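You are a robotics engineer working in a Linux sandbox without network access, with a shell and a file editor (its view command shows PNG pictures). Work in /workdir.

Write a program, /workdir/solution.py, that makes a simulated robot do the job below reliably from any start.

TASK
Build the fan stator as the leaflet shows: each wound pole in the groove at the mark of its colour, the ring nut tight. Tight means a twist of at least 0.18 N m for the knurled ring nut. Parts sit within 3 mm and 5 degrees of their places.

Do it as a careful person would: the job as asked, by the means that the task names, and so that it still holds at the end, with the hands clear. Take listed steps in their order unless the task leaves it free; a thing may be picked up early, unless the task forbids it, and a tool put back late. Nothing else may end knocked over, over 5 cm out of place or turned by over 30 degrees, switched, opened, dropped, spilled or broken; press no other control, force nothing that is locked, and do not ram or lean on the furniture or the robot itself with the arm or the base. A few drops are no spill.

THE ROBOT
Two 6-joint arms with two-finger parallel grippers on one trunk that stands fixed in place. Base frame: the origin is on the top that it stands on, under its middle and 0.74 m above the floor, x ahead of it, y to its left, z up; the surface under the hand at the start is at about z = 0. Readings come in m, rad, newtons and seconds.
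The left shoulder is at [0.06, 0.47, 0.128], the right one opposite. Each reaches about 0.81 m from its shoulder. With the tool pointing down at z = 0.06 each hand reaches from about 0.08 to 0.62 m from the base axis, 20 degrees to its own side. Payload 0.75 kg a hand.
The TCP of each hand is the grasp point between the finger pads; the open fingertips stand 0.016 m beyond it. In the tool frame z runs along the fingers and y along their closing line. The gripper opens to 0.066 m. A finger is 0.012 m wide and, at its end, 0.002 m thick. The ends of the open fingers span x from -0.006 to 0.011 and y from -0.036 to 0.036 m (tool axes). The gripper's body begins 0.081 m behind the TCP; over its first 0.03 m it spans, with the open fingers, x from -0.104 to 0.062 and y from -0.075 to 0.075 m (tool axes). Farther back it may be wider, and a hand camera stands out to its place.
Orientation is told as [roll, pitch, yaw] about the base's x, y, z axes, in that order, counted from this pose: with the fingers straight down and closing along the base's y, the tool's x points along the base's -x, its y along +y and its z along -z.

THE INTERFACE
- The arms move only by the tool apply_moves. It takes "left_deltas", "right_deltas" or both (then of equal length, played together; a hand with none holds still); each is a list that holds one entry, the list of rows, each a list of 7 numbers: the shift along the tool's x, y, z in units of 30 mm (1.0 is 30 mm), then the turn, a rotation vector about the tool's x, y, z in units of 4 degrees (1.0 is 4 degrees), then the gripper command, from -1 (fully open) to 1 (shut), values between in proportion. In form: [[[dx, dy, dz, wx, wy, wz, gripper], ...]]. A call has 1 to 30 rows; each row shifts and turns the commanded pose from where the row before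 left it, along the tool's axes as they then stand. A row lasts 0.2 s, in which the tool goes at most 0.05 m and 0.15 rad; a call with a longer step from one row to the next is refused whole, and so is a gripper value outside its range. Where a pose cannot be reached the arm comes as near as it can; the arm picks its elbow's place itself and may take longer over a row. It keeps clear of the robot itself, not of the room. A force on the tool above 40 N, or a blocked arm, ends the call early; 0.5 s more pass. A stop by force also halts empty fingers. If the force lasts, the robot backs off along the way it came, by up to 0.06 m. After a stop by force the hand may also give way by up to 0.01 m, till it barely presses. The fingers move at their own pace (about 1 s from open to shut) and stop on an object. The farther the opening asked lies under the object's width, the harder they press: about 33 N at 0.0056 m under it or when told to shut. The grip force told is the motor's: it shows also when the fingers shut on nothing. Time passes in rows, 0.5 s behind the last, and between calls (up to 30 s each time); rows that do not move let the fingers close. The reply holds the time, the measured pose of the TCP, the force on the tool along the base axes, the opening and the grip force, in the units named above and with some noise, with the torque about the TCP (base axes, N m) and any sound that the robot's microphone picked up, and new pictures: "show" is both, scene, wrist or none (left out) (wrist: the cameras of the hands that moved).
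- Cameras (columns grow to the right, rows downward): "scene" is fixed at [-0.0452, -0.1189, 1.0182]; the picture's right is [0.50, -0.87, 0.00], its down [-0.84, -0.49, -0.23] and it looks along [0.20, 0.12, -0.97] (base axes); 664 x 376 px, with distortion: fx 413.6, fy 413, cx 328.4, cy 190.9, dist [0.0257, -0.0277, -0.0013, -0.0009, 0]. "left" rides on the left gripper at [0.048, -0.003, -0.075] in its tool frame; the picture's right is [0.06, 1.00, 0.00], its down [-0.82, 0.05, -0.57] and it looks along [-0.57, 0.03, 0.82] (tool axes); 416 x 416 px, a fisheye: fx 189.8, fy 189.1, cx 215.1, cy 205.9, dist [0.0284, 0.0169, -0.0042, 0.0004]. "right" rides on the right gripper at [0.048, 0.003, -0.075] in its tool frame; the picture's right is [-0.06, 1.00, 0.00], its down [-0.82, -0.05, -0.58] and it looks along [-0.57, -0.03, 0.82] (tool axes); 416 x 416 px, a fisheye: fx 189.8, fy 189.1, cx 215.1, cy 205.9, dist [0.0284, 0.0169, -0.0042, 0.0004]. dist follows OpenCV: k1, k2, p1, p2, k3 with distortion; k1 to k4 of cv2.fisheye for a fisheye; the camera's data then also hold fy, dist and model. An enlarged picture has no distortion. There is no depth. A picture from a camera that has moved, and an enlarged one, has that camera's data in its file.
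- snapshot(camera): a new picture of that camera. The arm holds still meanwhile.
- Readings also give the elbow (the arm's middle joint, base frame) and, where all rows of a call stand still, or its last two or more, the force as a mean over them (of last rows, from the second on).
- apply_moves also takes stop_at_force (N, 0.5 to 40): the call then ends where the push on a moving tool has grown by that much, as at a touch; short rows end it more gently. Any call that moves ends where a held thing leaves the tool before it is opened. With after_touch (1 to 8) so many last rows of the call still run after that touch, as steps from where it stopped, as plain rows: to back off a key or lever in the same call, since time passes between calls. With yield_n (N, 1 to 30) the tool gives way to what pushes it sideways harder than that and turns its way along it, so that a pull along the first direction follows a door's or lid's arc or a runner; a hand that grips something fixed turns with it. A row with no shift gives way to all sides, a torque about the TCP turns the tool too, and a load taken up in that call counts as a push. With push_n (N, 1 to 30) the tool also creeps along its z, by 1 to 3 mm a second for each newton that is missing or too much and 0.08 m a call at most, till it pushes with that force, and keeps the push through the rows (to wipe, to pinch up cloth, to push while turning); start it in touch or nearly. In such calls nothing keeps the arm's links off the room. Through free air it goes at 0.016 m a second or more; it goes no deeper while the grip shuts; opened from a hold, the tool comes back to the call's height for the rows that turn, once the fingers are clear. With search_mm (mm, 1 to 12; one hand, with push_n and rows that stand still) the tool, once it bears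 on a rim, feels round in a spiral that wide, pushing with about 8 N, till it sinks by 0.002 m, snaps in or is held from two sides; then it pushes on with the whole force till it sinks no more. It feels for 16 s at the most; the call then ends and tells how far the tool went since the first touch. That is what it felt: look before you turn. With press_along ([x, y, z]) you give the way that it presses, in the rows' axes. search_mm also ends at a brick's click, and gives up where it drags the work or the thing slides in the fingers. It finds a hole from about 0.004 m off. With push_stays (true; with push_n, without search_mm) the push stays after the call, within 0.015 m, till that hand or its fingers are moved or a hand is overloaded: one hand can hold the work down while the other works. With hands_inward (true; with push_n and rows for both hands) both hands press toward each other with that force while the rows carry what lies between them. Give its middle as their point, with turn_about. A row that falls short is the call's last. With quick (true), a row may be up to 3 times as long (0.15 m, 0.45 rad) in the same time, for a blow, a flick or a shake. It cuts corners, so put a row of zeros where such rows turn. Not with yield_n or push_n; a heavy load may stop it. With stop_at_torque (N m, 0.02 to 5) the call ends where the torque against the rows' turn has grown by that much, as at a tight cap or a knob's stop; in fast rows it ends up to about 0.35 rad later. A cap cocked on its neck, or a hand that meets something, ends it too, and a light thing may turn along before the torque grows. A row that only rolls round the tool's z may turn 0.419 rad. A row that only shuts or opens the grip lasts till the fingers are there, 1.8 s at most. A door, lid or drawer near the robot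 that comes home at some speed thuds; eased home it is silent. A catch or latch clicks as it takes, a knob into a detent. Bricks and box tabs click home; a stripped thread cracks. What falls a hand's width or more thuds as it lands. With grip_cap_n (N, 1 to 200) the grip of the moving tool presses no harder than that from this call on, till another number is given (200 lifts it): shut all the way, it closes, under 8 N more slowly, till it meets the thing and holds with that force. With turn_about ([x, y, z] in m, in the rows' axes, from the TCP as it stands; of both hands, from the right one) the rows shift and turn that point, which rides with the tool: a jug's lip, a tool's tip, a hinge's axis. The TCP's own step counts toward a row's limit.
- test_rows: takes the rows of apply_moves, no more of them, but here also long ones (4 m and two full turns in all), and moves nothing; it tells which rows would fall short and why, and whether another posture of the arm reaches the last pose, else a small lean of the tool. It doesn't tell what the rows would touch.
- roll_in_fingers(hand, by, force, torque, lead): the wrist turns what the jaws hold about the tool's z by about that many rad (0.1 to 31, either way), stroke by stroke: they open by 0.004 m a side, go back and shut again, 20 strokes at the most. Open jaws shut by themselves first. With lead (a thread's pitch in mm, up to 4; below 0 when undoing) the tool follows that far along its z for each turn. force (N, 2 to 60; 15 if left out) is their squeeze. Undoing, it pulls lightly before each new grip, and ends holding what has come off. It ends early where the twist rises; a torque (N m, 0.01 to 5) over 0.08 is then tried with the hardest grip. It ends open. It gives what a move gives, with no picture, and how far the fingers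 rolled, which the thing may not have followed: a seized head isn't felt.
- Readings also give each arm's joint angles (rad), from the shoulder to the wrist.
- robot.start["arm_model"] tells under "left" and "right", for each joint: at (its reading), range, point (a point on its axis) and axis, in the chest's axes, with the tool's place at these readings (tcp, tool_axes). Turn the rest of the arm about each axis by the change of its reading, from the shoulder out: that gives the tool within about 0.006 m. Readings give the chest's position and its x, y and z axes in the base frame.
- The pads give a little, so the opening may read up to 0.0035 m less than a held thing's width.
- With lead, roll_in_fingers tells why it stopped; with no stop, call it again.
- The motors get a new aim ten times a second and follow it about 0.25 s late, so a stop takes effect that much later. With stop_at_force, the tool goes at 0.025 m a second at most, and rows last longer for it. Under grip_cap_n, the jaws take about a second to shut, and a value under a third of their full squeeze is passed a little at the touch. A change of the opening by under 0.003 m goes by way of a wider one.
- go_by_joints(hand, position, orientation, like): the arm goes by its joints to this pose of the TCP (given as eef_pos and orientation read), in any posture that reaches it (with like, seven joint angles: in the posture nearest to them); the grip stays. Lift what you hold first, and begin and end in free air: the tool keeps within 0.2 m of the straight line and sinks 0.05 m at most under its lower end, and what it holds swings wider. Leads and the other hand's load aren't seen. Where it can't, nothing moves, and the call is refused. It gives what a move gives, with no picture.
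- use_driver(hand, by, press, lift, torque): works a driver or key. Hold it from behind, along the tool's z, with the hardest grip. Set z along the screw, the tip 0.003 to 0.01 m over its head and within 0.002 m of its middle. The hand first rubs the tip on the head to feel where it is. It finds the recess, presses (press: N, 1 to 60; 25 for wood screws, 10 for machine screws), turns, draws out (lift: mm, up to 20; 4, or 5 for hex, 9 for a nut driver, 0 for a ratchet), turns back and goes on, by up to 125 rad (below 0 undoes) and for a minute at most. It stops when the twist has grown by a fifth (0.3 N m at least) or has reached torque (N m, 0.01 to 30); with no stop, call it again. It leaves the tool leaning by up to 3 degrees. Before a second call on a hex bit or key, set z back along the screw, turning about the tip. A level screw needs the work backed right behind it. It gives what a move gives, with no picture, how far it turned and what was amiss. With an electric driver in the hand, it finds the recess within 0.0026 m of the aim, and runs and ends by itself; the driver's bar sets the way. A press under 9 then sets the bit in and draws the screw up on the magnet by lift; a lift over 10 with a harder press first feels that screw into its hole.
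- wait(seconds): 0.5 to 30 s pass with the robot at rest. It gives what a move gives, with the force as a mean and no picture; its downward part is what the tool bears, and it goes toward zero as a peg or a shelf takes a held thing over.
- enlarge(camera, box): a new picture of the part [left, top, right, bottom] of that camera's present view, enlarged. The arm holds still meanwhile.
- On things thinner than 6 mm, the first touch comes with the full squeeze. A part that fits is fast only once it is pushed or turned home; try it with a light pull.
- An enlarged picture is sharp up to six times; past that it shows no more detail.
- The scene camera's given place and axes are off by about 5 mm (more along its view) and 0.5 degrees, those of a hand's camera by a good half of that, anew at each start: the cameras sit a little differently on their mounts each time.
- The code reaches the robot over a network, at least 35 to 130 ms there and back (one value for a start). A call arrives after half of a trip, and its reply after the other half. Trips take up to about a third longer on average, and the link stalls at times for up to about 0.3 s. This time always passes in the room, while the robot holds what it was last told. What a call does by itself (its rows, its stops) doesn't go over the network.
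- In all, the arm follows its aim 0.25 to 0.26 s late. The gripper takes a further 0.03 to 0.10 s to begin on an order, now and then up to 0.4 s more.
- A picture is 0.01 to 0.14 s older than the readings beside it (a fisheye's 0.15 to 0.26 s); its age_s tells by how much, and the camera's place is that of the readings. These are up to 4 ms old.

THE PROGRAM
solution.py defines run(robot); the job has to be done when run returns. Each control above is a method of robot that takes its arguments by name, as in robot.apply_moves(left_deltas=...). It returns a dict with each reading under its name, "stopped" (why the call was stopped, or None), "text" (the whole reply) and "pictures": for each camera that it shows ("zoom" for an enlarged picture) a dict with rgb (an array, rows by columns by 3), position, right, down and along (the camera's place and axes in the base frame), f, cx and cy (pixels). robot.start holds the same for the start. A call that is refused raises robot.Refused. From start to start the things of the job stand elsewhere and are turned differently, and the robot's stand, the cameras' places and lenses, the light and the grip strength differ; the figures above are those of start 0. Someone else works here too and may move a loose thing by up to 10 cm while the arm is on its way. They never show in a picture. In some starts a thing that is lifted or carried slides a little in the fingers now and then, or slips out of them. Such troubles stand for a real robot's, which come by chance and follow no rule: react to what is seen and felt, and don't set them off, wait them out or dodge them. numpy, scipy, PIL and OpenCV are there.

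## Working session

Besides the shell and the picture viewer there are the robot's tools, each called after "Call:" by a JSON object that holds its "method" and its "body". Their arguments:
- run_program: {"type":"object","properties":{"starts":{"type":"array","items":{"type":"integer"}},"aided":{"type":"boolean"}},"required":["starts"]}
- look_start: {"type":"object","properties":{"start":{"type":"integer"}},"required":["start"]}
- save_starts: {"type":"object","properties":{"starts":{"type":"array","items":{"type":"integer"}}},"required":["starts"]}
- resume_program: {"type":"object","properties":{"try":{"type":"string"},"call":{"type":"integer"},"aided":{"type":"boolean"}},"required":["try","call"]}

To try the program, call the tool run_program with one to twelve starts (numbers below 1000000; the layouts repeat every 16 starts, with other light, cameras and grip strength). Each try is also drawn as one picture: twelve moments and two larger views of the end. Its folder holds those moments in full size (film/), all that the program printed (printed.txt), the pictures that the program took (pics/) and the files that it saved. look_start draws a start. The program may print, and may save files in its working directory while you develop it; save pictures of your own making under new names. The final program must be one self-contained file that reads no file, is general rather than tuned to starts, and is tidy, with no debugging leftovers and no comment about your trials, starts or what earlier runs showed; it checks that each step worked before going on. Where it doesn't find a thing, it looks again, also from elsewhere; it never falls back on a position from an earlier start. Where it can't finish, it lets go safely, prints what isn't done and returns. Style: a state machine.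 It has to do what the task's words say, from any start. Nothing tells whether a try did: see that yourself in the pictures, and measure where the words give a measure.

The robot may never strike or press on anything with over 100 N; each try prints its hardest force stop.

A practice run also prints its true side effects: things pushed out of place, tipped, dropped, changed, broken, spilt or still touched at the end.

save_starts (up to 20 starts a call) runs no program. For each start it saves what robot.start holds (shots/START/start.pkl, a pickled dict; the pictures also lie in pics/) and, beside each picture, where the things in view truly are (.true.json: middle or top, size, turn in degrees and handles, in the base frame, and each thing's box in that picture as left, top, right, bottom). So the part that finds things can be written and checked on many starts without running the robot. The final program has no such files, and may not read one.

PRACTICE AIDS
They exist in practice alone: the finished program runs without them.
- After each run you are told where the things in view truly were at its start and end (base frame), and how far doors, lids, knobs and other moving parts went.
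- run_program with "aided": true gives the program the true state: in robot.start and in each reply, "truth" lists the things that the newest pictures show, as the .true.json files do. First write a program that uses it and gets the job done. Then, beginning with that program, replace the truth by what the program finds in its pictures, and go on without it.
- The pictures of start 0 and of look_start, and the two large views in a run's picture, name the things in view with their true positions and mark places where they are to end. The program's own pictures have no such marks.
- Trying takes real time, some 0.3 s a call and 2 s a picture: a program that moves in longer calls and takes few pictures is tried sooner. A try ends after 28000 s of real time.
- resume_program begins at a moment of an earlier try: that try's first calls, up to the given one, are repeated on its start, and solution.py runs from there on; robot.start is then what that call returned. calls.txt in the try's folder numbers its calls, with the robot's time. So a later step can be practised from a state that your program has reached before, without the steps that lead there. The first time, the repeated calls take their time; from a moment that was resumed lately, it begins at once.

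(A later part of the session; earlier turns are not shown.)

```bash
cd /workdir && cat src/c_camera.py src/d_finders.py
```

```text
# ---------------------------------------------------------------- pictures

TABLE_TINT = np.array([0.79, 1.0, 0.88])
# Tints are red - green and green - blue, as shares of the brightness, and how much lighter than its ground it is.
COLOUR = {NOTHING: (-0.02, 0.01, 0), STEEL: (0, 0, 0), BLACK: (0, 0, 0), CREAM: (0.01, 0.065, 0), BRASS: (0.04, 0.11, 0),
          COPPER: (0.21, 0.15, 0), RED: (0.35, 0.01, 0), YELLOW: (0.08, 0.26, 0), BLUE: (-0.09, -0.23, 0),
          TRACK: (0.08, 0.06, 0.1)}
# Middle and half width of the hue in degrees, and the least strength of the tint.
HUES = {RED: (0, 13, 0.13), COPPER: (36, 22, 0.10), YELLOW: (75, 15, 0.14), BLUE: (248, 18, 0.12),
        BRASS: (75, 22, 0.05)}


class View:
    """One picture, white-balanced, with its lens and the camera's frame."""

    def __init__(self, picture, gains, frame):
        self.rgb = np.asarray(picture["rgb"], np.float32) * np.float32(gains)
        self.frame = frame
        self.focus = np.array([picture["f"], picture.get("fy", picture["f"])])
        self.middle = np.array([picture["cx"], picture["cy"]])
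        self.model, self.dist = picture.get("model"), np.array(picture.get("dist", ()), float)
        self.size = np.array(self.rgb.shape[1::-1])
        smooth = cv2.GaussianBlur(self.rgb, (0, 0), 0.7)
        red, green, blue = cv2.split(smooth)
        total = red + green + blue + 20
        self.chroma = cv2.merge([(red - green) / total, (green - blue) / total])
        self.light = np.log(smooth + 15)
        self.tint = np.dstack([self.chroma, 0.2 * self.light[..., 0]])

    def share(self, material):
        """For each pixel, from 0 to 1, how much it has the colour of this material."""
        middle, half, least = HUES[material]
        strength, hue = cv2.cartToPolar(*cv2.split(self.chroma), angleInDegrees=True)
        off = np.abs((hue - middle + 180) % 360 - 180)
        return np.clip(0.5 + (half - off) / 6, 0, 1) * np.clip(0.5 + (strength / least - 1) * 2, 0, 1)

    def pixels(self, points):
        """Where points, given in the camera's frame, show in the picture."""
        if self.model == "fisheye":
            radius = norm(points[..., :2])
            angle = np.arctan2(radius, points[..., 2])
            bent = angle * np.polyval(np.r_[self.dist[::-1], 1], angle ** 2)
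            flat = points[..., :2] * (bent / np.maximum(radius, 1e-9))[..., None]
        else:
            flat = points[..., :2] / np.maximum(points[..., 2:], 1e-4)
            if self.model == "radial":
                square = np.minimum((flat ** 2).sum(-1, keepdims=True), 1.5)
                flat = flat * (1 + self.dist[0] * square + self.dist[1] * square ** 2)
        return flat * self.focus + self.middle

    def project(self, points):
        return self.pixels(apply(inverse(self.frame), points))

    def inside(self, pixels, margin=0):
        return ((pixels >= margin) & (pixels <= self.size - 1 - margin)).all(-1)

    def ray(self, pixel):
        """The direction, in the base frame, in which a pixel looks."""
        flat = np.zeros(2)
        for _ in range(12):
            angle = norm(flat)
            direction = np.r_[unit(flat) * np.sin(angle), np.cos(angle)]
            flat = flat + 0.7 * (pixel - self.pixels(direction)) / self.focus
        return self.frame[:3, :3] @ direction


def sample(image, pixels):
    return cv2.remap(image, pixels.astype(np.float32), None, cv2.INTER_LINEAR, borderMode=cv2.BORDER_REPLICATE)


def camera_frame(picture):
    axes = np.array([picture["right"], picture["down"], picture["along"]]).T
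    return pose(Rotation.from_matrix(axes).as_matrix(), picture["position"])


def facing(direction):
    """A camera's axes when it is swung to look along this direction."""
    return swing(Z, unit(direction))


class Eye:
    """A camera of the robot; its colours are balanced on the green bench."""

    def __init__(self, robot, name):
        self.robot, self.name = robot, name
        self.gains, self.bench_pixels = np.ones(3), 2000
        self.place = camera_frame(robot.start["pictures"][name])
        self.balance(robot.start["pictures"][name])
        self.lens = View(robot.start["pictures"][name], self.gains, self.place)

    @property
    def camera(self):
        return self.place

    def balance(self, picture):
        rgb = np.asarray(picture["rgb"], float).reshape(-1, 3)
        red, green, blue = rgb.T
        bench = rgb[(green > 1.12 * red) & (green > 1.02 * blue) & (green > 40) & (green < 230)]
        if len(bench) > self.bench_pixels:
            self.gains, self.bench_pixels = TABLE_TINT / np.median(bench / bench[:, 1:2], axis=0), len(bench)

    def screens(self):
        """Shapes, with their poses in the camera's frame, that always stand in this camera's way."""
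        return []

    def snapshot(self):
        picture = self.robot.snapshot(camera=self.name)["pictures"][self.name]
        self.balance(picture)
        return View(picture, self.gains, self.camera)

    def close_up(self, point, radius):
        """An enlarged picture of the ball round the point, or None where the camera can't see it."""
        middle = apply(inverse(self.camera), point)
        if middle[2] < 0.55 * norm(middle) or not self.lens.inside(self.lens.pixels(middle)):
            return None
        rim = self.lens.pixels(middle + radius * np.array([X, Y, -X, -Y]) @ facing(middle).T)
        half = int(np.clip(np.ptp(rim, axis=0).max() / 2, 35, 150))
        left, top = np.clip((rim.min(0) + rim.max(0)) / 2, half, self.lens.size - half).astype(int) - half
        box = [int(left), int(top), int(left + 2 * half), int(top + 2 * half)]
        return View(self.robot.enlarge(camera=self.name, box=box)["pictures"]["zoom"], self.gains, self.camera)


class Fit:
    """Lays a shape's edges over those of an enlarged picture; poses are in the camera's frame."""

    def __init__(self, view, shape, colour=RED, screens=()):
        self.view, self.shape, self.screens = view, shape, screens
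        self.tints = np.array([COLOUR[colour if m == PLASTIC else m] for m in range(len(COLOUR) + 1)], np.float32)

    def edges(self, frame):
        """Visible edge points with their pixels, normals and expected change of tint."""
        view, shape = self.view, self.shape
        wanted = view.inside(view.pixels(apply(frame, shape.points)), 3)
        points, across, behind, ahead = shape.outline(inverse(frame)[:3, 3], wanted)
        placed = apply(frame, points)
        free = np.ones(len(points), bool)
        for screen, place in self.screens:
            for side in (-0.5 * MM, 0.5 * MM):
                rays = unit(apply(frame, points + side * across)) @ place[:3, :3]
                free &= screen.cast(inverse(place)[:3, 3], rays)[0] > norm(placed) + 0.5 * MM
        pixels = view.pixels(placed)
        along = np.cross(unit(placed), across @ frame[:3, :3].T)
        normals = unit(view.pixels(placed + 1e-4 * along) - pixels)[:, ::-1] * (1, -1)
        normals *= np.sign(((view.pixels(apply(frame, points + 1e-4 * across)) - pixels) * normals).sum(1))[:, None]
        return points[free], pixels[free], normals[free], (self.tints[ahead] - self.tints[behind])[free]

    def response(self, pixels, normals, change, offsets, width):
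        """How well the picture shows each edge at each offset along its normal, about 1 for a clear one."""
        steps = np.arange(offsets[0] - width, offsets[-1] + width + 0.01, 0.5)
        line = pixels[:, None] + normals[:, None] * steps[:, None]
        aside = normals[:, None, ::-1] * (1.2, -1.2)
        count = round(2 * width)

        def contrast(image):
            total = np.cumsum(sum(sample(image, line + k * aside) for k in (-1, 0, 1)) / 3, axis=1)
            total = np.concatenate([0 * total[:, :1], total], axis=1)
            ahead = total[:, 2 * count + 1:] - total[:, count + 1:-count]
            return (ahead - total[:, count:-count - 1] + total[:, :-2 * count - 1]) / count

        size = norm(change)
        tinted = (contrast(self.view.tint) * unit(change)[:, None]).sum(2) / np.maximum(size, 0.05)[:, None]
        plain = norm(contrast(self.view.light)) / 0.5
        return np.where(size[:, None] > 0.12, np.maximum(tinted, 0), plain)

    def slide(self, frame, reach):
        """The pose moved across the picture, by at most reach, to where most edges agree."""
        points, pixels, normals, change = self.edges(frame)
        if len(points) < 20:
            return frame
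        every = slice(None, None, max(1, len(points) // 350))
        pixels, normals, change = pixels[every], normals[every], change[every]
        centre = apply(frame, points.mean(0))
        span = reach * self.view.focus[0] / centre[2]
        grid = np.linspace(-span, span, 2 * int(min(span / 1.5, 15)) + 3)
        moves = np.stack(np.meshgrid(grid, grid), -1).reshape(-1, 2)
        width = max(1.5, grid[1] - grid[0])
        at, half = pixels[:, None] + moves, normals[:, None] * width
        size = norm(change)[:, None]
        tinted = ((sample(self.view.tint, at + half) - sample(self.view.tint, at - half)) * change[:, None]).sum(2)
        plain = norm(sample(self.view.light, at + half) - sample(self.view.light, at - half)) / 0.5
        score = np.where(size > 0.12, tinted / np.maximum(size, 0.05) ** 2, plain).clip(0, 0.8).mean(0)
        move = moves[np.argmax(score * (1 - 0.05 * (norm(moves) / span) ** 2))]
        return shift(np.r_[move * centre[2] / self.view.focus, 0]) @ frame

    def refine(self, frame, reaches=(6, 4, 2.5, 2, 1.5), slack=(0.01, 0.2)):
        """Robust least squares on the edges; slack says how far (m, rad) the first guess may be off."""
        first, centre = frame, self.shape.centre
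        prior = np.repeat(1 / np.array(slack), 3) * 3
        self.quality, self.count = 0.0, 0
        for reach in reaches:
            points, pixels, normals, change = self.edges(frame)
            if len(points) < 20:
                return frame
            offsets = np.arange(-2 * reach - 1, 2 * reach + 1.01) / 2
            response = self.response(pixels, normals, change, offsets, 1.0 if reach < 2.2 else min(reach / 2 // 0.5 * 0.5 + 0.5, 3))
            best = 1 + np.argmax((np.sqrt(response) * np.exp(-0.25 * (offsets / reach) ** 2))[:, 1:-1], axis=1)
            before, peak, after = (response[np.arange(len(best)), best + k] for k in (-1, 0, 1))
            found = offsets[best] + np.clip(0.25 * (before - after) / np.minimum(before - 2 * peak + after, -1e-6), -0.5, 0.5)
            strength = np.clip((peak - 0.06) / 0.3, 0, 1) * (peak >= np.maximum(before, after))
            targets = pixels + normals * found[:, None]
            for _ in range(4):
                placed = apply(frame, points)
                miss = ((targets - self.view.pixels(placed)) * normals).sum(1)
                pull = np.c_[normals, -(normals * placed[:, :2]).sum(1) / placed[:, 2]] * self.view.focus[0] / placed[:, 2:]
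                jacobian = np.c_[pull, np.cross(placed - apply(frame, centre), pull)]
                weight = strength / (1 + (miss / (0.3 * reach)) ** 2)
                weighted = jacobian.T * weight
                step = np.linalg.solve(weighted @ jacobian + np.diag(prior ** 2),
                                       weighted @ miss + prior ** 2 * difference(first, frame, centre))
                frame = nudged(frame, step, centre)
            self.quality, self.count = np.mean(strength * (np.abs(miss) < 1.0)), len(points)
        return frame
# ---------------------------------------------------------------- finding parts in a close picture

# Which way is up, in its own frame, for a pole that stands, lies on a side or lies on its shoe.
POLE_RESTS = unit(np.array([(0, 0, 1), (-0.31, 0.95, 0), (-0.31, -0.95, 0), (-1, 0, 0)]))


def raster(count, cell):
    steps = (np.arange(count) - (count - 1) / 2) * cell
    return np.stack(np.meshgrid(steps, steps, [0.0]), -1)[:, :, 0]


class PoleFinder:
    """Gives a pole's whole pose: outlines from all sides make the guesses, edges refine them."""
    CELLS, CELL, PLAY, DISTANCE = 30, 2 * MM, 4, 0.15

    def __init__(self, count=260):
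        height = 1 - (2 * np.arange(count) + 1) / count
        around = np.arange(count) * np.pi * (3 - 5 ** 0.5)
        self.sights = [facing(np.sqrt(1 - h * h) * heading(a) + h * Z) for h, a in zip(height, around)]
        rays = unit(raster(self.CELLS, self.CELL).reshape(-1, 3) + self.DISTANCE * Z)
        outlines = []
        for sight in self.sights:
            seen = POLE.material_of(POLE.cast(POLE.centre - self.DISTANCE * sight[:, 2], rays @ sight.T)[1])
            for material in (PLASTIC, COPPER):
                mask = (seen == material).astype(np.float32).reshape(self.CELLS, -1)
                outlines.append(cv2.GaussianBlur(mask, (0, 0), 0.5))
        self.outlines = np.array(outlines).reshape(count, -1)

    def guesses(self, view, shares, point):
        """Likely poses, in the camera's frame, of the pole whose middle is near the point."""
        plastic, copper = (cv2.GaussianBlur(s, (0, 0), 0.35 * self.CELL * view.focus[0] / point[2]) for s in shares)
        gains = cv2.merge([2.0 * plastic - 0.8 + 0.2 * copper, 1.6 * copper - 0.7 + 0.2 * plastic])
        grid = raster(self.CELLS + 2 * self.PLAY, self.CELL)
        turns = [facing(point) @ turn(Z * a) for a in np.arange(0, 360, 12) * DEG]
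        scores = []
        for axes in turns:
            patch = sample(gains, view.pixels(point + grid @ axes.T))
            windows = np.lib.stride_tricks.sliding_window_view(patch, (self.CELLS, self.CELLS), (0, 1))
            scores.append(self.outlines @ windows.reshape(-1, self.outlines.shape[1]).T)
        scores = np.array(scores)
        best, place = scores.max(2), scores.argmax(2)
        rotations = np.einsum("aij,bkj->abik", np.array(turns), np.array(self.sights))
        up = np.einsum("i,abij->abj", view.frame[2, :3], rotations)
        choices = [np.where(up @ rest > np.cos(16 * DEG), best, -1e9).argmax() for rest in POLE_RESTS]
        free = np.where(up[..., 2] > -0.4, best, -1e9).ravel()
        for _ in range(4):
            choices.append(free.argmax())
            free[np.einsum("abij,ij->ab", rotations, rotations.reshape(-1, 3, 3)[choices[-1]]).ravel() > 2.8] = -1e9
        frames = []
        for a, b in (np.unravel_index(c, best.shape) for c in dict.fromkeys(choices)):
            if best[a, b] > 0.6 * best.max():
                row, column = np.array(divmod(place[a, b], 2 * self.PLAY + 1)) - self.PLAY
                middle = point + turns[a] @ np.array([column, row, 0]) * self.CELL
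                frames.append(pose(rotations[a, b], middle - rotations[a, b] @ POLE.centre))
        return frames

    @staticmethod
    def agreement(view, shares, frame):
        """How well the plastic and the copper of a pole at this pose cover those of the picture, 0 to 1."""
        middle = apply(frame, POLE.centre)
        points = middle + raster(56, 1.05 * MM).reshape(-1, 3) @ facing(middle).T
        solid = POLE.cast(inverse(frame)[:3, 3], unit(points) @ frame[:3, :3])[1]
        near = cv2.dilate((solid >= 0).astype(np.uint8).reshape(56, 56), np.ones((7, 7))).ravel() > 0
        pixels = view.pixels(points)
        common = either = 0
        for material, share in zip((PLASTIC, COPPER), shares):
            drawn = (POLE.material_of(solid) == material)[near & view.inside(pixels)]
            shown = sample(share, pixels[None])[0][near & view.inside(pixels)]
            common, either = common + (drawn * shown).sum(), either + np.maximum(drawn, shown).sum()
        return common / max(either, 1)

    def find(self, view, colour, point, known=None):
        """The pose in the base frame, and its score, of the pole of this colour near the point."""
        shares, fit = (view.share(colour), view.share(COPPER)), Fit(view, POLE, colour)
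        to_camera = inverse(view.frame)
        middle = apply(to_camera, point)
        for radius in (36 * MM, 28 * MM):
            grid = middle + raster(40, radius / 20).reshape(-1, 3) @ facing(middle).T
            weight = sample(shares[0] + 0.5 * shares[1], view.pixels(grid)[None])[0] * (norm(grid - middle) < radius)
            if weight.sum() < 20:
                return None, 0.0
            middle = weight @ grid / weight.sum()
        frames = self.guesses(view, shares, middle)
        if known is not None:
            frames.append(fit.slide(to_camera @ known, 5 * MM))
        scale = view.focus[0] / middle[2] * MM
        found = []
        for frame in frames:
            frame = fit.refine(frame, np.maximum(np.array([3, 2.2, 1.6, 1.2, 0.9, 0.7, 0.5, 0.4]) * scale, 1.5))
            placed = view.frame @ frame
            lowest = apply(placed, POLE.corners)[:, 2].min()
            resting = (POLE_RESTS @ placed[2, :3]).max() > np.cos(6 * DEG)
            score = self.agreement(view, shares, frame) + 0.5 * fit.quality + 0.02 * resting
            found.append((score - 10 * max(0, -lowest - 6 * MM), len(found), placed))
        return max(found)[::-2] if found else (None, 0.0)


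def find_round(view, shape, point, known=None):
    """The pose in the base frame, and its score, of the ring or the nut near the point."""
    fit, to_camera = Fit(view, shape), inverse(view.frame)
    scale = view.focus[0] / apply(to_camera, point)[2] * MM
    leans = [np.zeros(3)] + [heading(a) * 30 * DEG for a in np.arange(6) * 60 * DEG]
    if shape is NUT:
        leans += [heading(a) * 80 * DEG for a in np.arange(8) * 45 * DEG]
    guesses = [pose(turn(lean), point) @ shift(-shape.centre) for lean in leans] + ([] if known is None else [known])
    found = []
    for guess in guesses:
        frame = fit.slide(fit.slide(to_camera @ guess, 16 * MM), 3 * MM)
        frame = fit.refine(frame, np.maximum(np.array([1.6, 1.2, 0.9, 0.7, 0.5, 0.4]) * scale, 1.5), (0.01, 0.3))
        found.append((fit.quality, len(found), view.frame @ frame))
    return max(found)[::-2]


MARK_PLACES = np.array([heading(PITCH * k) * MARK_RADIUS + Z * DISC_TOP for k in range(GROOVES)])


def blobs(mask, least):
    _, _, stats, middles = cv2.connectedComponentsWithStats(mask.astype(np.uint8))
    return middles[1:][stats[1:, cv2.CC_STAT_AREA] >= least]


def guess_hub(view, around):
    """The rough pose in the base frame at which a ring of coloured marks shows best."""
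    cell = 2 * MM
    grid = raster(300, cell) + (around[0], around[1], DISC_TOP)
    pixels = view.project(grid)
    visible = view.inside(pixels) & (apply(inverse(view.frame), grid)[..., 2] > 0)
    shares = [sample(view.share(colour), pixels) * np.float32(visible) for colour in MARKS]
    spots = [cv2.blur(cv2.dilate(s, np.ones((5, 5))), (3, 3)) - 2 * cv2.blur(s, (17, 17)) for s in shares]
    found = []
    for yaw in np.arange(0, 120, 4) * DEG:
        steps = np.round(MARK_PLACES @ turn(Z * yaw).T / cell).astype(int)
        score = sum(np.roll(spots[k % 3], (-y, -x), (0, 1)) for k, (x, y, _) in enumerate(steps))
        found.append((score.max(), yaw, *grid.reshape(-1, 3)[score.argmax(), :2]))
    _, yaw, x, y = max(found)
    return pose(turn(Z * yaw), (x, y, 0))


def hub_by_marks(view, frame):
    """The hub's pose in the camera's frame, from a rough one and its coloured marks; None if too few show."""
    expected = view.pixels(apply(frame, MARK_PLACES))
    scale = view.focus[0] / frame[2, 3] * MM
    spots = [np.vstack([blobs(view.share(colour) > 0.5, 25 * scale ** 2), [(1e4, 1e4)]]) for colour in MARKS]
    best, matches = 0, []
    for move in (spot - expected[k] for k in range(GROOVES) for spot in spots[k % 3][:-1]):
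        gaps = [norm(spots[k % 3] - expected[k] - move) / scale for k in range(GROOVES)]
        score = sum(max(0, 11 - gap.min()) for gap in gaps)
        if score > best and norm(move) < 60 * scale:
            best, matches = score, [(k, spots[k % 3][gap.argmin()]) for k, gap in enumerate(gaps) if gap.min() < 11]
    if len(matches) < 5:
        return None
    numbers, pixels = map(np.array, zip(*matches))

    def misses(step):
        return np.r_[(view.pixels(apply(nudged(frame, step), MARK_PLACES[numbers])) - pixels).ravel(), step * np.repeat([30, 8], 3)]

    return nudged(frame, least_squares(misses, np.zeros(6), loss="soft_l1", x_scale=0.01).x)
```

```bash
cd /workdir && cat src/e_arm.py src/f_calibration.py src/g_bench.py
```

```text
# ---------------------------------------------------------------- one arm: geometry, motion and camera

UPPER_ARM, FOREARM, HAND = np.array([0.0595, 0.0, 0.3]), 0.3, 0.1997
JOINTS = [0, 1, 3, 4, 5, 6]
WIDEST = 66 * MM
# By how many rad weight (for each metre of reach) and friction keep each joint off its command.
SAG, FRICTION = np.array([0, 0.042, 0.022, 0, 0, 0]), np.array([0.003, 0.016, 0.009, 0.003, 0.005, 0.003])


class Halted(Exception):
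    """An arm could not go where it was sent."""


def spin(axis, angles):
    cross = np.cross(np.eye(3), axis)
    angles = np.asarray(angles)[..., None, None]
    return np.eye(3) + np.sin(angles) * cross + (1 - np.cos(angles)) * (cross @ cross)


class Arm(Eye):
    """Joint angles here are the readings plus measured offsets; the tool's frame lies between the fingertips."""

    def __init__(self, robot, side):
        super().__init__(robot, side)
        model = robot.start["arm_model"][side]
        self.outward = 1 if side == "left" else -1
        self.shoulder = np.add(model["point"][1], robot.start["chest position"])
        self.signs = np.where([1, 0, 0, 1, 0, 1], -self.outward, 1.0)
        self.limits = np.array(model["range"])[JOINTS].T + [[0.12], [-0.12]]
        self.limits[0, [2, 4]] = 0.45, 0.2
        self.offsets, self.bias, self.tips = np.zeros(6), np.zeros(6), 16 * MM * Z
        self.opening_asked, self.load = WIDEST, None
        self.read(robot.start)
        self.command = self.reading.copy()
        self.mount = self.mount_given = inverse(self.tcp(self.joints)) @ self.place

    def links(self, joints):
        """Axes of upper arm and forearm, and the TCP's frame, for one or many postures."""
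        q = np.moveaxis(np.asarray(joints) * self.signs, -1, 0)
        upper = spin(Z, q[0]) @ spin(Y, q[1])
        fore = upper @ spin(Y, q[2])
        tcp = np.zeros(q.shape[1:] + (4, 4))
        tcp[..., :3, :3], tcp[..., 3, 3] = fore @ spin(Z, q[3]) @ spin(Y, q[4]) @ spin(Z, q[5]), 1
        tcp[..., :3, 3] = self.shoulder + upper @ UPPER_ARM + fore[..., 2] * FOREARM + tcp[..., :3, 2] * HAND
        return upper, fore, tcp

    def tcp(self, joints):
        return self.links(joints)[2]

    def forward(self, joints):
        return self.tcp(joints) @ shift(self.tips)

    def solve_tcp(self, tcp):
        """Joint angles, elbow up, for one or many frames of the TCP; not a number where out of reach."""
        x, y, z = np.moveaxis(tcp[..., :3, 3] - tcp[..., :3, 2] * HAND - self.shoulder, -1, 0)
        length, crook = norm(UPPER_ARM), np.arctan2(UPPER_ARM[0], UPPER_ARM[2])
        cosine = (x * x + y * y + z * z - length ** 2 - FOREARM ** 2) / (2 * length * FOREARM)
        bend = np.arccos(np.where(np.abs(cosine) < 1, cosine, np.nan))
        waist = np.arctan2(y, x)
        lean = np.arctan2(np.hypot(x, y), z) - np.arctan2(FOREARM * np.sin(bend), length + FOREARM * np.cos(bend))
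        wrist = spin(Y, -lean - bend) @ spin(Z, -waist) @ tcp[..., :3, :3]
        return self.signs * np.stack([waist, lean - crook, bend + crook, np.arctan2(wrist[..., 1, 2], wrist[..., 0, 2]),
                                      np.arccos(np.clip(wrist[..., 2, 2], -1, 1)),
                                      np.arctan2(wrist[..., 2, 1], -wrist[..., 2, 0])], -1)

    def solve(self, tool):
        return self.solve_tcp(tool @ shift(-self.tips))

    def allows(self, joints, spare=0.0):
        return ((joints > self.limits[0] + spare) & (joints < self.limits[1] - spare)).all(-1)

    @property
    def joints(self):
        return self.reading + self.offsets

    @property
    def tool(self):
        return self.forward(self.joints)

    @property
    def camera(self):
        return self.tcp(self.joints) @ self.mount

    def screens(self):
        return [(Shape(finger_solids(self.opening + 0.5 * MM), 1e4), inverse(self.camera) @ self.tool)]

    def read(self, reply):
        side = self.name
        rotation = Rotation.from_euler("xyz", reply[side + "_orientation"]).as_matrix() @ TOOL_DOWN
        told = np.array(reply[side + "_joint angles"])[JOINTS]
        finer = wrapped(self.solve_tcp(pose(rotation, reply[side + "_eef_pos"])) - told)
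        self.reading = told + finer if np.abs(finer).max() < 0.02 else told
        self.opening, self.torque = reply[side + "_opening"], np.array(reply[side + "_wrist_torque"])

    def play(self, rows, **options):
        """Plays rows of six numbers; returns why the arm stopped early, or None."""
        grip = np.clip(1 - 2 * self.opening_asked / WIDEST, -1, 1)
        rows = np.c_[rows, np.full(len(rows), grip)].round(9).tolist()
        reply = self.robot.apply_moves(**{self.name + "_deltas": [rows]}, **options)
        self.read(reply)
        return reply["stopped"]

    def send(self, commands):
        """Goes through commanded joint angles, with rows put in wherever a step is longer than a row may be."""
        ends = np.vstack([self.command, commands])
        frames = self.tcp(ends)
        steps = np.array([difference(b, a) for a, b in zip(frames, frames[1:])])
        counts = np.maximum(norm(steps[:, :3]) / 0.046, norm(steps[:, 3:]) / 0.14).astype(int) + 1
        ends = np.vstack([ends[:1]] + [np.linspace(a, b, n + 1)[1:] for a, b, n in zip(ends, ends[1:], counts)])
        frames = self.tcp(ends)
        steps = [inverse(a) @ b for a, b in zip(frames, frames[1:])]
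        rows = [np.r_[s[:3, 3] / 0.03, turn_vector(s[:3, :3]) / (4 * DEG)] for s in steps]
        for first in range(0, len(rows), 30):
            stopped = self.play(rows[first:first + 30])
            self.command = ends[1:][first:first + 30][-1]
            if stopped or np.abs(self.reading - self.command).max() > 0.15:
                self.synchronise()
                raise Halted(stopped or "the arm fell short")

    def synchronise(self):
        """Stays in place and makes the commanded pose known exactly."""
        self.command = self.reading - self.lag(self.joints, 0)
        tcp = self.tcp(self.command)
        with contextlib.suppress(self.robot.Refused):
            self.read(self.robot.go_by_joints(
                hand=self.name, position=tcp[:3, 3].tolist(), like=np.insert(self.command, 2, 0).tolist(),
                orientation=Rotation.from_matrix(tcp[:3, :3] @ TOOL_DOWN).as_euler("xyz").tolist()))

    def timed(self, path, stride):
        """Rows along a path of postures, at most stride (m) each, that start and end gently."""
        fine = np.vstack([np.linspace(a, b, 12, endpoint=False) for a, b in zip(path, path[1:])] + [path[-1]])
        frames = self.tcp(fine)
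        turns = np.arccos(np.clip((np.einsum("nij,nij->n", frames[1:, :3, :3], frames[:-1, :3, :3]) - 1) / 2, -1, 1))
        cost = np.max([norm(np.diff(frames[:, :3, 3], axis=0)) / stride, turns / min(0.135, 5 * stride),
                       np.abs(np.diff(fine, axis=0)).max(1) / 0.16], axis=0)
        done = np.r_[0, np.cumsum(cost + 1e-9)]
        count = int(done[-1]) + 2
        speeds = np.minimum(np.minimum(np.arange(count), np.arange(count)[::-1]) + 0.5, 1)
        marks = np.cumsum(speeds) / speeds.sum() * done[-1]
        return np.stack([np.interp(marks, done, column) for column in fine.T], -1)

    def lag(self, joints, directions):
        """By how much weight and friction leave each joint off its command after a move in these directions."""
        reach = norm((self.tcp(joints)[:3, 3] - self.shoulder)[:2])
        return SAG * (reach + 0.05) - FRICTION * directions + self.bias

    def follow(self, path, stride=0.045, free=True):
        """Goes through the postures with commands that lead each joint by its friction; learns in free air."""
        wanted = self.timed(np.vstack([self.joints, path]), stride)
        lag, anchor, directions = self.reading - self.command, self.joints, np.zeros(6)
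        commands = []
        for joints in wanted:
            moving = np.abs(joints - anchor) > 0.002
            directions = np.where(moving, np.sign(joints - anchor), directions)
            anchor = np.where(moving, joints, anchor)
            commands.append(joints - self.offsets - np.where(directions, self.lag(joints, directions), lag))
        self.send(commands)
        if free:
            self.bias += np.where(directions, 0.3 * np.clip(self.joints - wanted[-1], -0.01, 0.01), 0)

    def glide(self, goal, stride=0.012, free=True):
        """Takes the tool along the straight line to a frame."""
        start = self.tool
        step = difference(goal, start)
        shares = np.linspace(0, 1, int(norm(step[:3]) / 0.01 + norm(step[3:]) / 0.1) + 2)[1:]
        path = self.solve(np.array([nudged(start, step * share) for share in shares]))
        if not self.allows(path, -0.1).all():
            raise Halted("out of reach")
        self.follow(path, stride, free)

    def land(self, goal, tolerance=1.5 * MM):
        """Comes to a nearby frame with a small run-up of every joint, so that friction acts alike each time."""
        joints, directions = self.solve(goal), np.array([1, 1, -1, 1, 1, 1])
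        if not self.allows(joints, -0.1):
            raise Halted("out of reach")
        for _ in range(3):
            if norm(self.tool[:3, 3] - goal[:3, 3]) < tolerance and np.abs(self.joints - joints).max() < 0.03:
                return
            final = joints - self.offsets - self.lag(joints, directions)
            self.send([final - directions * (2 * FRICTION + 0.01) * share for share in (1, 1, 0.6, 0.35, 0.2, 0.1, 0.05, 0)])
            self.bias += 0.7 * np.clip(self.joints - joints, -0.015, 0.015)

    def grip(self, opening, **options):
        self.opening_asked = opening
        self.play([np.zeros(6)], **options)

    def press(self, force, rows=6, **options):
        """Pushes straight down with this force."""
        self.play([np.zeros(6)] * rows, push_n=force, press_along=(-self.tool[2, :3]).tolist(), **options)

    def roll(self, angle, stride, **options):
        """Turns the last joint alone, clockwise as seen from behind; returns why it stopped early, or None."""
        count = int(abs(angle) / stride) + 1
        stopped = self.play([np.r_[np.zeros(5), angle / count / (4 * DEG)]] * count, **options)
        self.command = self.command + np.r_[np.zeros(5), angle * self.signs[5]]
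        if stopped:
            self.synchronise()
        return stopped

    def find_fingertips(self):
        """Measures where the open fingertips are; returns whether they showed clearly."""
        view = self.close_up(self.tool[:3, 3], 45 * MM)
        fit = Fit(view, Shape(finger_solids(self.opening), 0.5))
        frame = fit.refine(fit.slide(inverse(self.camera) @ self.tool, 6 * MM), (12, 8, 6, 4, 3, 2), (0.01, 0.003))
        tips = (self.mount @ frame)[:3, 3]
        if fit.quality < 0.4 or norm(tips - self.tips) > 10 * MM:
            return False
        self.tips = tips
        return True
# ---------------------------------------------------------------- the hub as the yardstick of both arms

class Calibration:
    """Finds the hub's place, the joints' offsets and the cameras' seats from pictures of the hub."""
    DOUBT = np.r_[0.03, 0.02, 0.02, 0.05, 0.05, 0.05, [0.003] * 3, [0.006] * 3]

    def __init__(self, arms, hub):
        self.arms, self.hub, self.sightings = arms, hub, []
        self.values = np.zeros(24)

    def add(self, arm, seen):
        """Takes in a pose of the hub in the camera's frame."""
        self.sightings.append((self.arms.index(arm), arm.reading, seen))
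        first = self.hub

        def settings(x):
            return x[:24].reshape(2, 12), nudged(first, np.r_[x[24:26], 0, 0, 0, x[26]])

        def misses(x):
            values, hub = settings(x)
            out = [(values / self.DOUBT).ravel(), x[24:]]
            for index, reading, frame in self.sightings:
                one = self.arms[index]
                camera = one.tcp(reading + values[index, :6]) @ nudged(one.mount_given, values[index, 6:])
                out.append(difference(camera @ frame, hub, 0.03 * Z) / np.repeat([1 * MM, 0.3 * DEG], 3))
            return np.concatenate(out)

        x = least_squares(misses, np.r_[self.values, 0, 0, 0], loss="soft_l1", f_scale=2, x_scale=0.01, max_nfev=12).x
        values, self.hub = settings(x)
        self.values = x[:24]
        for one, value in zip(self.arms, values):
            one.offsets, one.mount = value[:6], nudged(one.mount_given, value[6:])
# ---------------------------------------------------------------- what is on the bench, and what a hand may not touch

BOARD_TOP = 8 * MM
BOARD, PLATE = slab(-100, 100, 85, -20, 8), slab(-70, 70, 70, -20, 12)
# The leaflet's frame lies in the middle of its foot; it leans back along x.
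LEAFLET = Shape([([(x, y, z) for x, z in ((-2, 0), (195, 0), (108, 268), (125, 268)) for y in (-212, 212)], NOTHING)], 1e4)
MAST = Shape([(np.vstack([prism(circle(42, 12), -20, 60), prism(circle(35, 12), 499, 500) - 70 * X]), NOTHING)], 1e4)
PEDESTAL = Shape([(prism(circle(112, 8), -20, 22), NOTHING), (prism(circle(62, 12), 0, 150), NOTHING)], 1e4)
# The wall, its window sill and the tins at the back, in a frame at the middle of the bench.
ROOM = Shape([(block(-900, 900, 100, 0, 1500) + 750 * Y, NOTHING), (block(-900, 150, 100, 433, 467) + 680 * Y, NOTHING),
              (block(320, 900, 900, 0, 130), NOTHING)], 1e4)


def box_points(xs, ys, zs, spacing):
    """Points on the faces of a box, all in mm."""
    axes = [np.linspace(a, b, int((b - a) / spacing) + 2) for a, b in (xs, ys, zs)]
    points = np.array(list(itertools.product(*axes)))
    return points[((points == points.min(0)) | (points == points.max(0))).any(1)]


def finger_points():
    """Points round one finger, from its tip upward, in mm."""
    sections = np.array([(0, 5, 0, 1.5), (46, 23, 2, 20), (64, 31, 2, 22), (97, 23, 2, 23)], float)
    points = []
    for up in (0, 3, 7, 12, 18, 25, 33, 43, 54, 66, 80):
        half, inner, outer = (np.interp(up, sections[:, 0], column) for column in sections.T[1:])
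        points += [(x, y, -up) for x in np.linspace(-half, half, 3 + int(half / 6)) for y in (inner, outer)]
    return np.array(points)


FINGER_POINTS = finger_points() * MM
BODY_POINTS = np.vstack([box_points((-27, 25), (-77, 77), (-121, -95), 20), box_points((33, 62), (-13, 13), (-106, -88), 16),
                         box_points((-124, -48), (-36, 36), (-164, -114), 27),
                         box_points((-48, 48), (-48, 48), (-246, -156), 50)]) * MM
ELBOW_POINTS = box_points((-20, 80), (-52, 52), (200, 322), 65) * MM


def hand_points(opening):
    """Points on a hand, in the tool's frame, and the room that each is to keep."""
    finger = FINGER_POINTS + Y * opening / 2
    points = np.vstack([finger, finger * (1, -1, 1), BODY_POINTS])
    return points, np.minimum(1.5 * MM - 0.06 * points[:, 2], 8 * MM)


def rod_gap(points, start, end, radius):
    along = end - start
    share = np.clip(((points - start) * along).sum(-1) / (along * along).sum(-1), 0, 1)
    return norm(points - start - share[..., None] * along) - radius


class Part:
    """A pole, the ring or the nut, and where it was last seen."""

    def __init__(self, kind, frame):
        self.kind, self.shape, self.frame = kind, SHAPES[kind], frame
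        self.seat = None

    @property
    def middle(self):
        return apply(self.frame, self.shape.centre)


class Bench:
    """The robot's map of the bench."""
    CELL = 4 * MM
    GRID = raster(330, CELL) + (0.25, 0, 4 * MM)

    def __init__(self, arms, hub):
        self.arms, self.hub, self.parts, self.boards = arms, hub, [], []
        self.middle = hub[:3, 3].copy()
        self.leaflet, self.plate = shift(self.middle + 0.15 * X), np.eye(4)
        self.green, self.pale, self.olive = np.zeros((3,) + self.GRID.shape[:2], np.float32)

    def move_hub(self, hub):
        self.hub = hub
        for part in self.parts:
            if part.seat is not None:
                part.frame = hub @ part.seat

    def paint(self, view):
        """Notes from a wide picture where the bench is green, where a board or paper lies, and where the hub's plate."""
        sight = self.GRID - view.frame[:3, 3]
        pixels = view.project(self.GRID)
        weight = np.float32((norm(sight) < 0.55) * view.inside(pixels, 12) * (unit(sight)[..., 2] / norm(sight)) ** 2)
        (warm, yellow), light = cv2.split(sample(view.chroma, pixels)), sample(view.rgb[..., 1], pixels)
        green = (warm < -0.04) & (np.abs(yellow - 0.045) < 0.05) & (light > 35)
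        grey = ~green & (np.abs(warm) < 0.04) & (light > 0.6 * np.median(np.r_[light[green & (weight > 0)], 100]))
        self.green += weight * green
        self.pale += weight * (grey & (np.abs(yellow) < 0.04))
        self.olive += weight * (~green & (np.abs(warm) < 0.04) & (np.abs(yellow - 0.07) < 0.04))

    def rectangle(self, inside, outside, size, yaws, allowed):
        """The pose, and its score, at which a rectangle's rim best parts two kinds of cells."""
        local = raster(2 * int(norm(size) / 2 / self.CELL) + 11, self.CELL)
        found = []
        for yaw in yaws:
            beyond = (np.abs(local @ turn(Z * yaw))[..., :2] - np.array(size) / 2).max(-1)
            score = 0
            for cells, side in ((inside, -1), (outside, 1)):
                rim = np.clip(side * beyond / self.CELL + 0.5, 0, 1) * (np.abs(beyond) < 18 * MM)
                score = score + cv2.filter2D(cells, -1, np.float32(rim / rim.sum() / 2), borderType=cv2.BORDER_CONSTANT)
            score = np.where(allowed, score, -1)
            found.append((score.max(), yaw, *self.GRID.reshape(-1, 3)[score.argmax(), :2]))
        score, yaw, x, y = max(found)
        return pose(turn(Z * yaw), (x, y, 0)), score

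    def outline_fixtures(self):
        """Places the leaflet, the hub's plate and the boards; returns whether the leaflet was found."""
        seen = np.maximum(self.green + self.pale + self.olive, 1e-3)
        green, pale = (2 * self.green / seen - 1) * (seen > 1e-3), self.pale / seen - self.green / seen
        offset = self.GRID - self.hub[:3, 3]
        ahead = (offset[..., 0] > 0.15) & (norm(offset) < 0.4)
        strip, score = self.rectangle(-green, green, (0.12, 0.42), np.arange(-24, 25, 1.5) * DEG, ahead)
        if score > 0.45:
            self.leaflet = strip @ shift(-0.06 * X)
        plate = self.rectangle(-green, green, (0.14, 0.14), np.arange(0, 90, 3) * DEG, norm(offset) < 7 * MM)[0]
        self.plate = pose(self.hub[:3, :3].T @ plate[:3, :3])
        behind = apply(inverse(self.leaflet), self.GRID)
        pale[(behind[..., 0] > 0) & (np.abs(behind[..., 1]) < 0.21 + behind[..., 0])] = 0
        self.boards = []
        for _ in range(2):
            board, fit = self.rectangle(pale, -pale, (0.2, 0.17), np.arange(0, 180, 2) * DEG, norm(offset) < 0.45)
            if fit > 0.45:
                self.boards.append(board)
                pale[norm(self.GRID - board[:3, 3]) < 0.13] = 0
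        return score > 0.45

    def flats(self):
        return [(PLATE, self.hub @ self.plate)] + [(BOARD, board) for board in self.boards]

    def obstacles(self, but=None):
        """Shapes with their poses, other than the flat things that parts lie on."""
        return ([(HUB, self.hub), (LEAFLET, self.leaflet), (ROOM, shift(self.middle)), (MAST, np.eye(4))]
                + [(PEDESTAL, shift(arm.shoulder * (1, 1, 0))) for arm in self.arms]
                + [(part.shape, part.frame) for part in self.parts if part is not but])

    def floor_gap(self, points):
        return np.min([points[..., 2]] + [shape.gap(apply(inverse(frame), points)) for shape, frame in self.flats()], 0)

    def gap(self, points, but=None):
        return np.min([shape.gap(apply(inverse(frame), points)) for shape, frame in self.obstacles(but)], 0)

    def clearance(self, arm, joints, opening, but=None, load=None, floor=0.0):
        """For each posture, the room to spare round the arm and the load's points; the floor counts as raised by floor."""
        upper, fore, tcp = arm.links(joints)
        tool = tcp @ shift(arm.tips)
        local, room = hand_points(opening)
        if load is not None:
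            local, room = np.vstack([local, load]), np.r_[room, np.full(len(load), 3 * MM)]
        hand = local @ tool[:, :3, :3].swapaxes(1, 2) + tool[:, None, :3, 3]
        elbow = arm.shoulder + (upper @ UPPER_ARM)[:, None]
        outer = hand[:, (local[:, 2] < -0.07) & (local[:, 2] > -0.17)]
        own = np.minimum(rod_gap(outer, elbow, elbow + 0.22 * fore[:, None, :, 2], 0.022),
                         rod_gap(outer, arm.shoulder, elbow, 0.045))
        bracket = arm.shoulder + ELBOW_POINTS @ upper.swapaxes(1, 2)
        forearm = elbow + np.linspace(0.06, 0.26, 5)[:, None] * fore[:, None, :, 2]
        points = np.concatenate([hand, bracket, forearm], 1)
        room = np.r_[room, np.full(len(ELBOW_POINTS), 8 * MM), np.full(5, 0.022)]
        gaps = [self.gap(points, but), self.floor_gap(points - floor * Z)]
        for other in self.arms:
            if other is not arm:
                axes, _, end = other.links(other.joints)
                chain = other.shoulder, other.shoulder + axes @ UPPER_ARM, *apply(end, [-HAND * Z, -0.05 * Z])
                gaps += [rod_gap(points, a, b, radius) for a, b, radius in zip(chain, chain[1:], (0.07, 0.06, 0.13))]
        return np.minimum((np.min(gaps, 0) - room).min(1), own.min(1))

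    def route(self, arm, goal):
        """Postures that take the arm and its load clear of everything to the goal, or None."""
        part = arm.load and arm.load.part
        load = arm.load and apply(arm.load.frame, part.shape.corners[::4])
        opening = max(arm.opening, arm.opening_asked)

        def spare(joints):
            return self.clearance(arm, joints, opening, part, load, floor=0.045)

        def passable(a, b):
            joints = np.linspace(a, b, int(np.abs(b - a) @ (14, 14, 12, 7, 7, 4)) + 3)
            need = np.minimum(0.012, np.minimum(*(end - 2 * MM + 0.06 * np.abs(joints - q).max(1) for q, end in ends)))
            return all((spare(joints[k::3]) > need[k::3]).all() for k in (1, 2, 0))

        start = arm.joints
        ends = list(zip((start, goal), spare(np.array([start, goal]))))
        if passable(start, goal):
            return [goal]
        chance = np.random.default_rng(0)
        upward = np.array([0, -0.6, -0.4, 0, 0.5, 0])
        reached = [[start], [goal]]
        for size in np.linspace(0.1, 0.9, 60):
            via = start + (goal - start) * chance.uniform(-0.1, 1.1, 6) + size * (upward + chance.normal(0, 0.5, 6))
            if not arm.allows(via) or spare(via[None])[0] < 0.012:
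                continue
            for side in (0, 1):
                if passable(reached[side][0], via):
                    for far in reached[1 - side][:5]:
                        if passable(via, far):
                            way = [far, via, goal] if side else [via, far, goal]
                            return [q for q in way[:2] if q is not start and q is not goal] + [goal]
                    reached[side].append(via)
        return None
```

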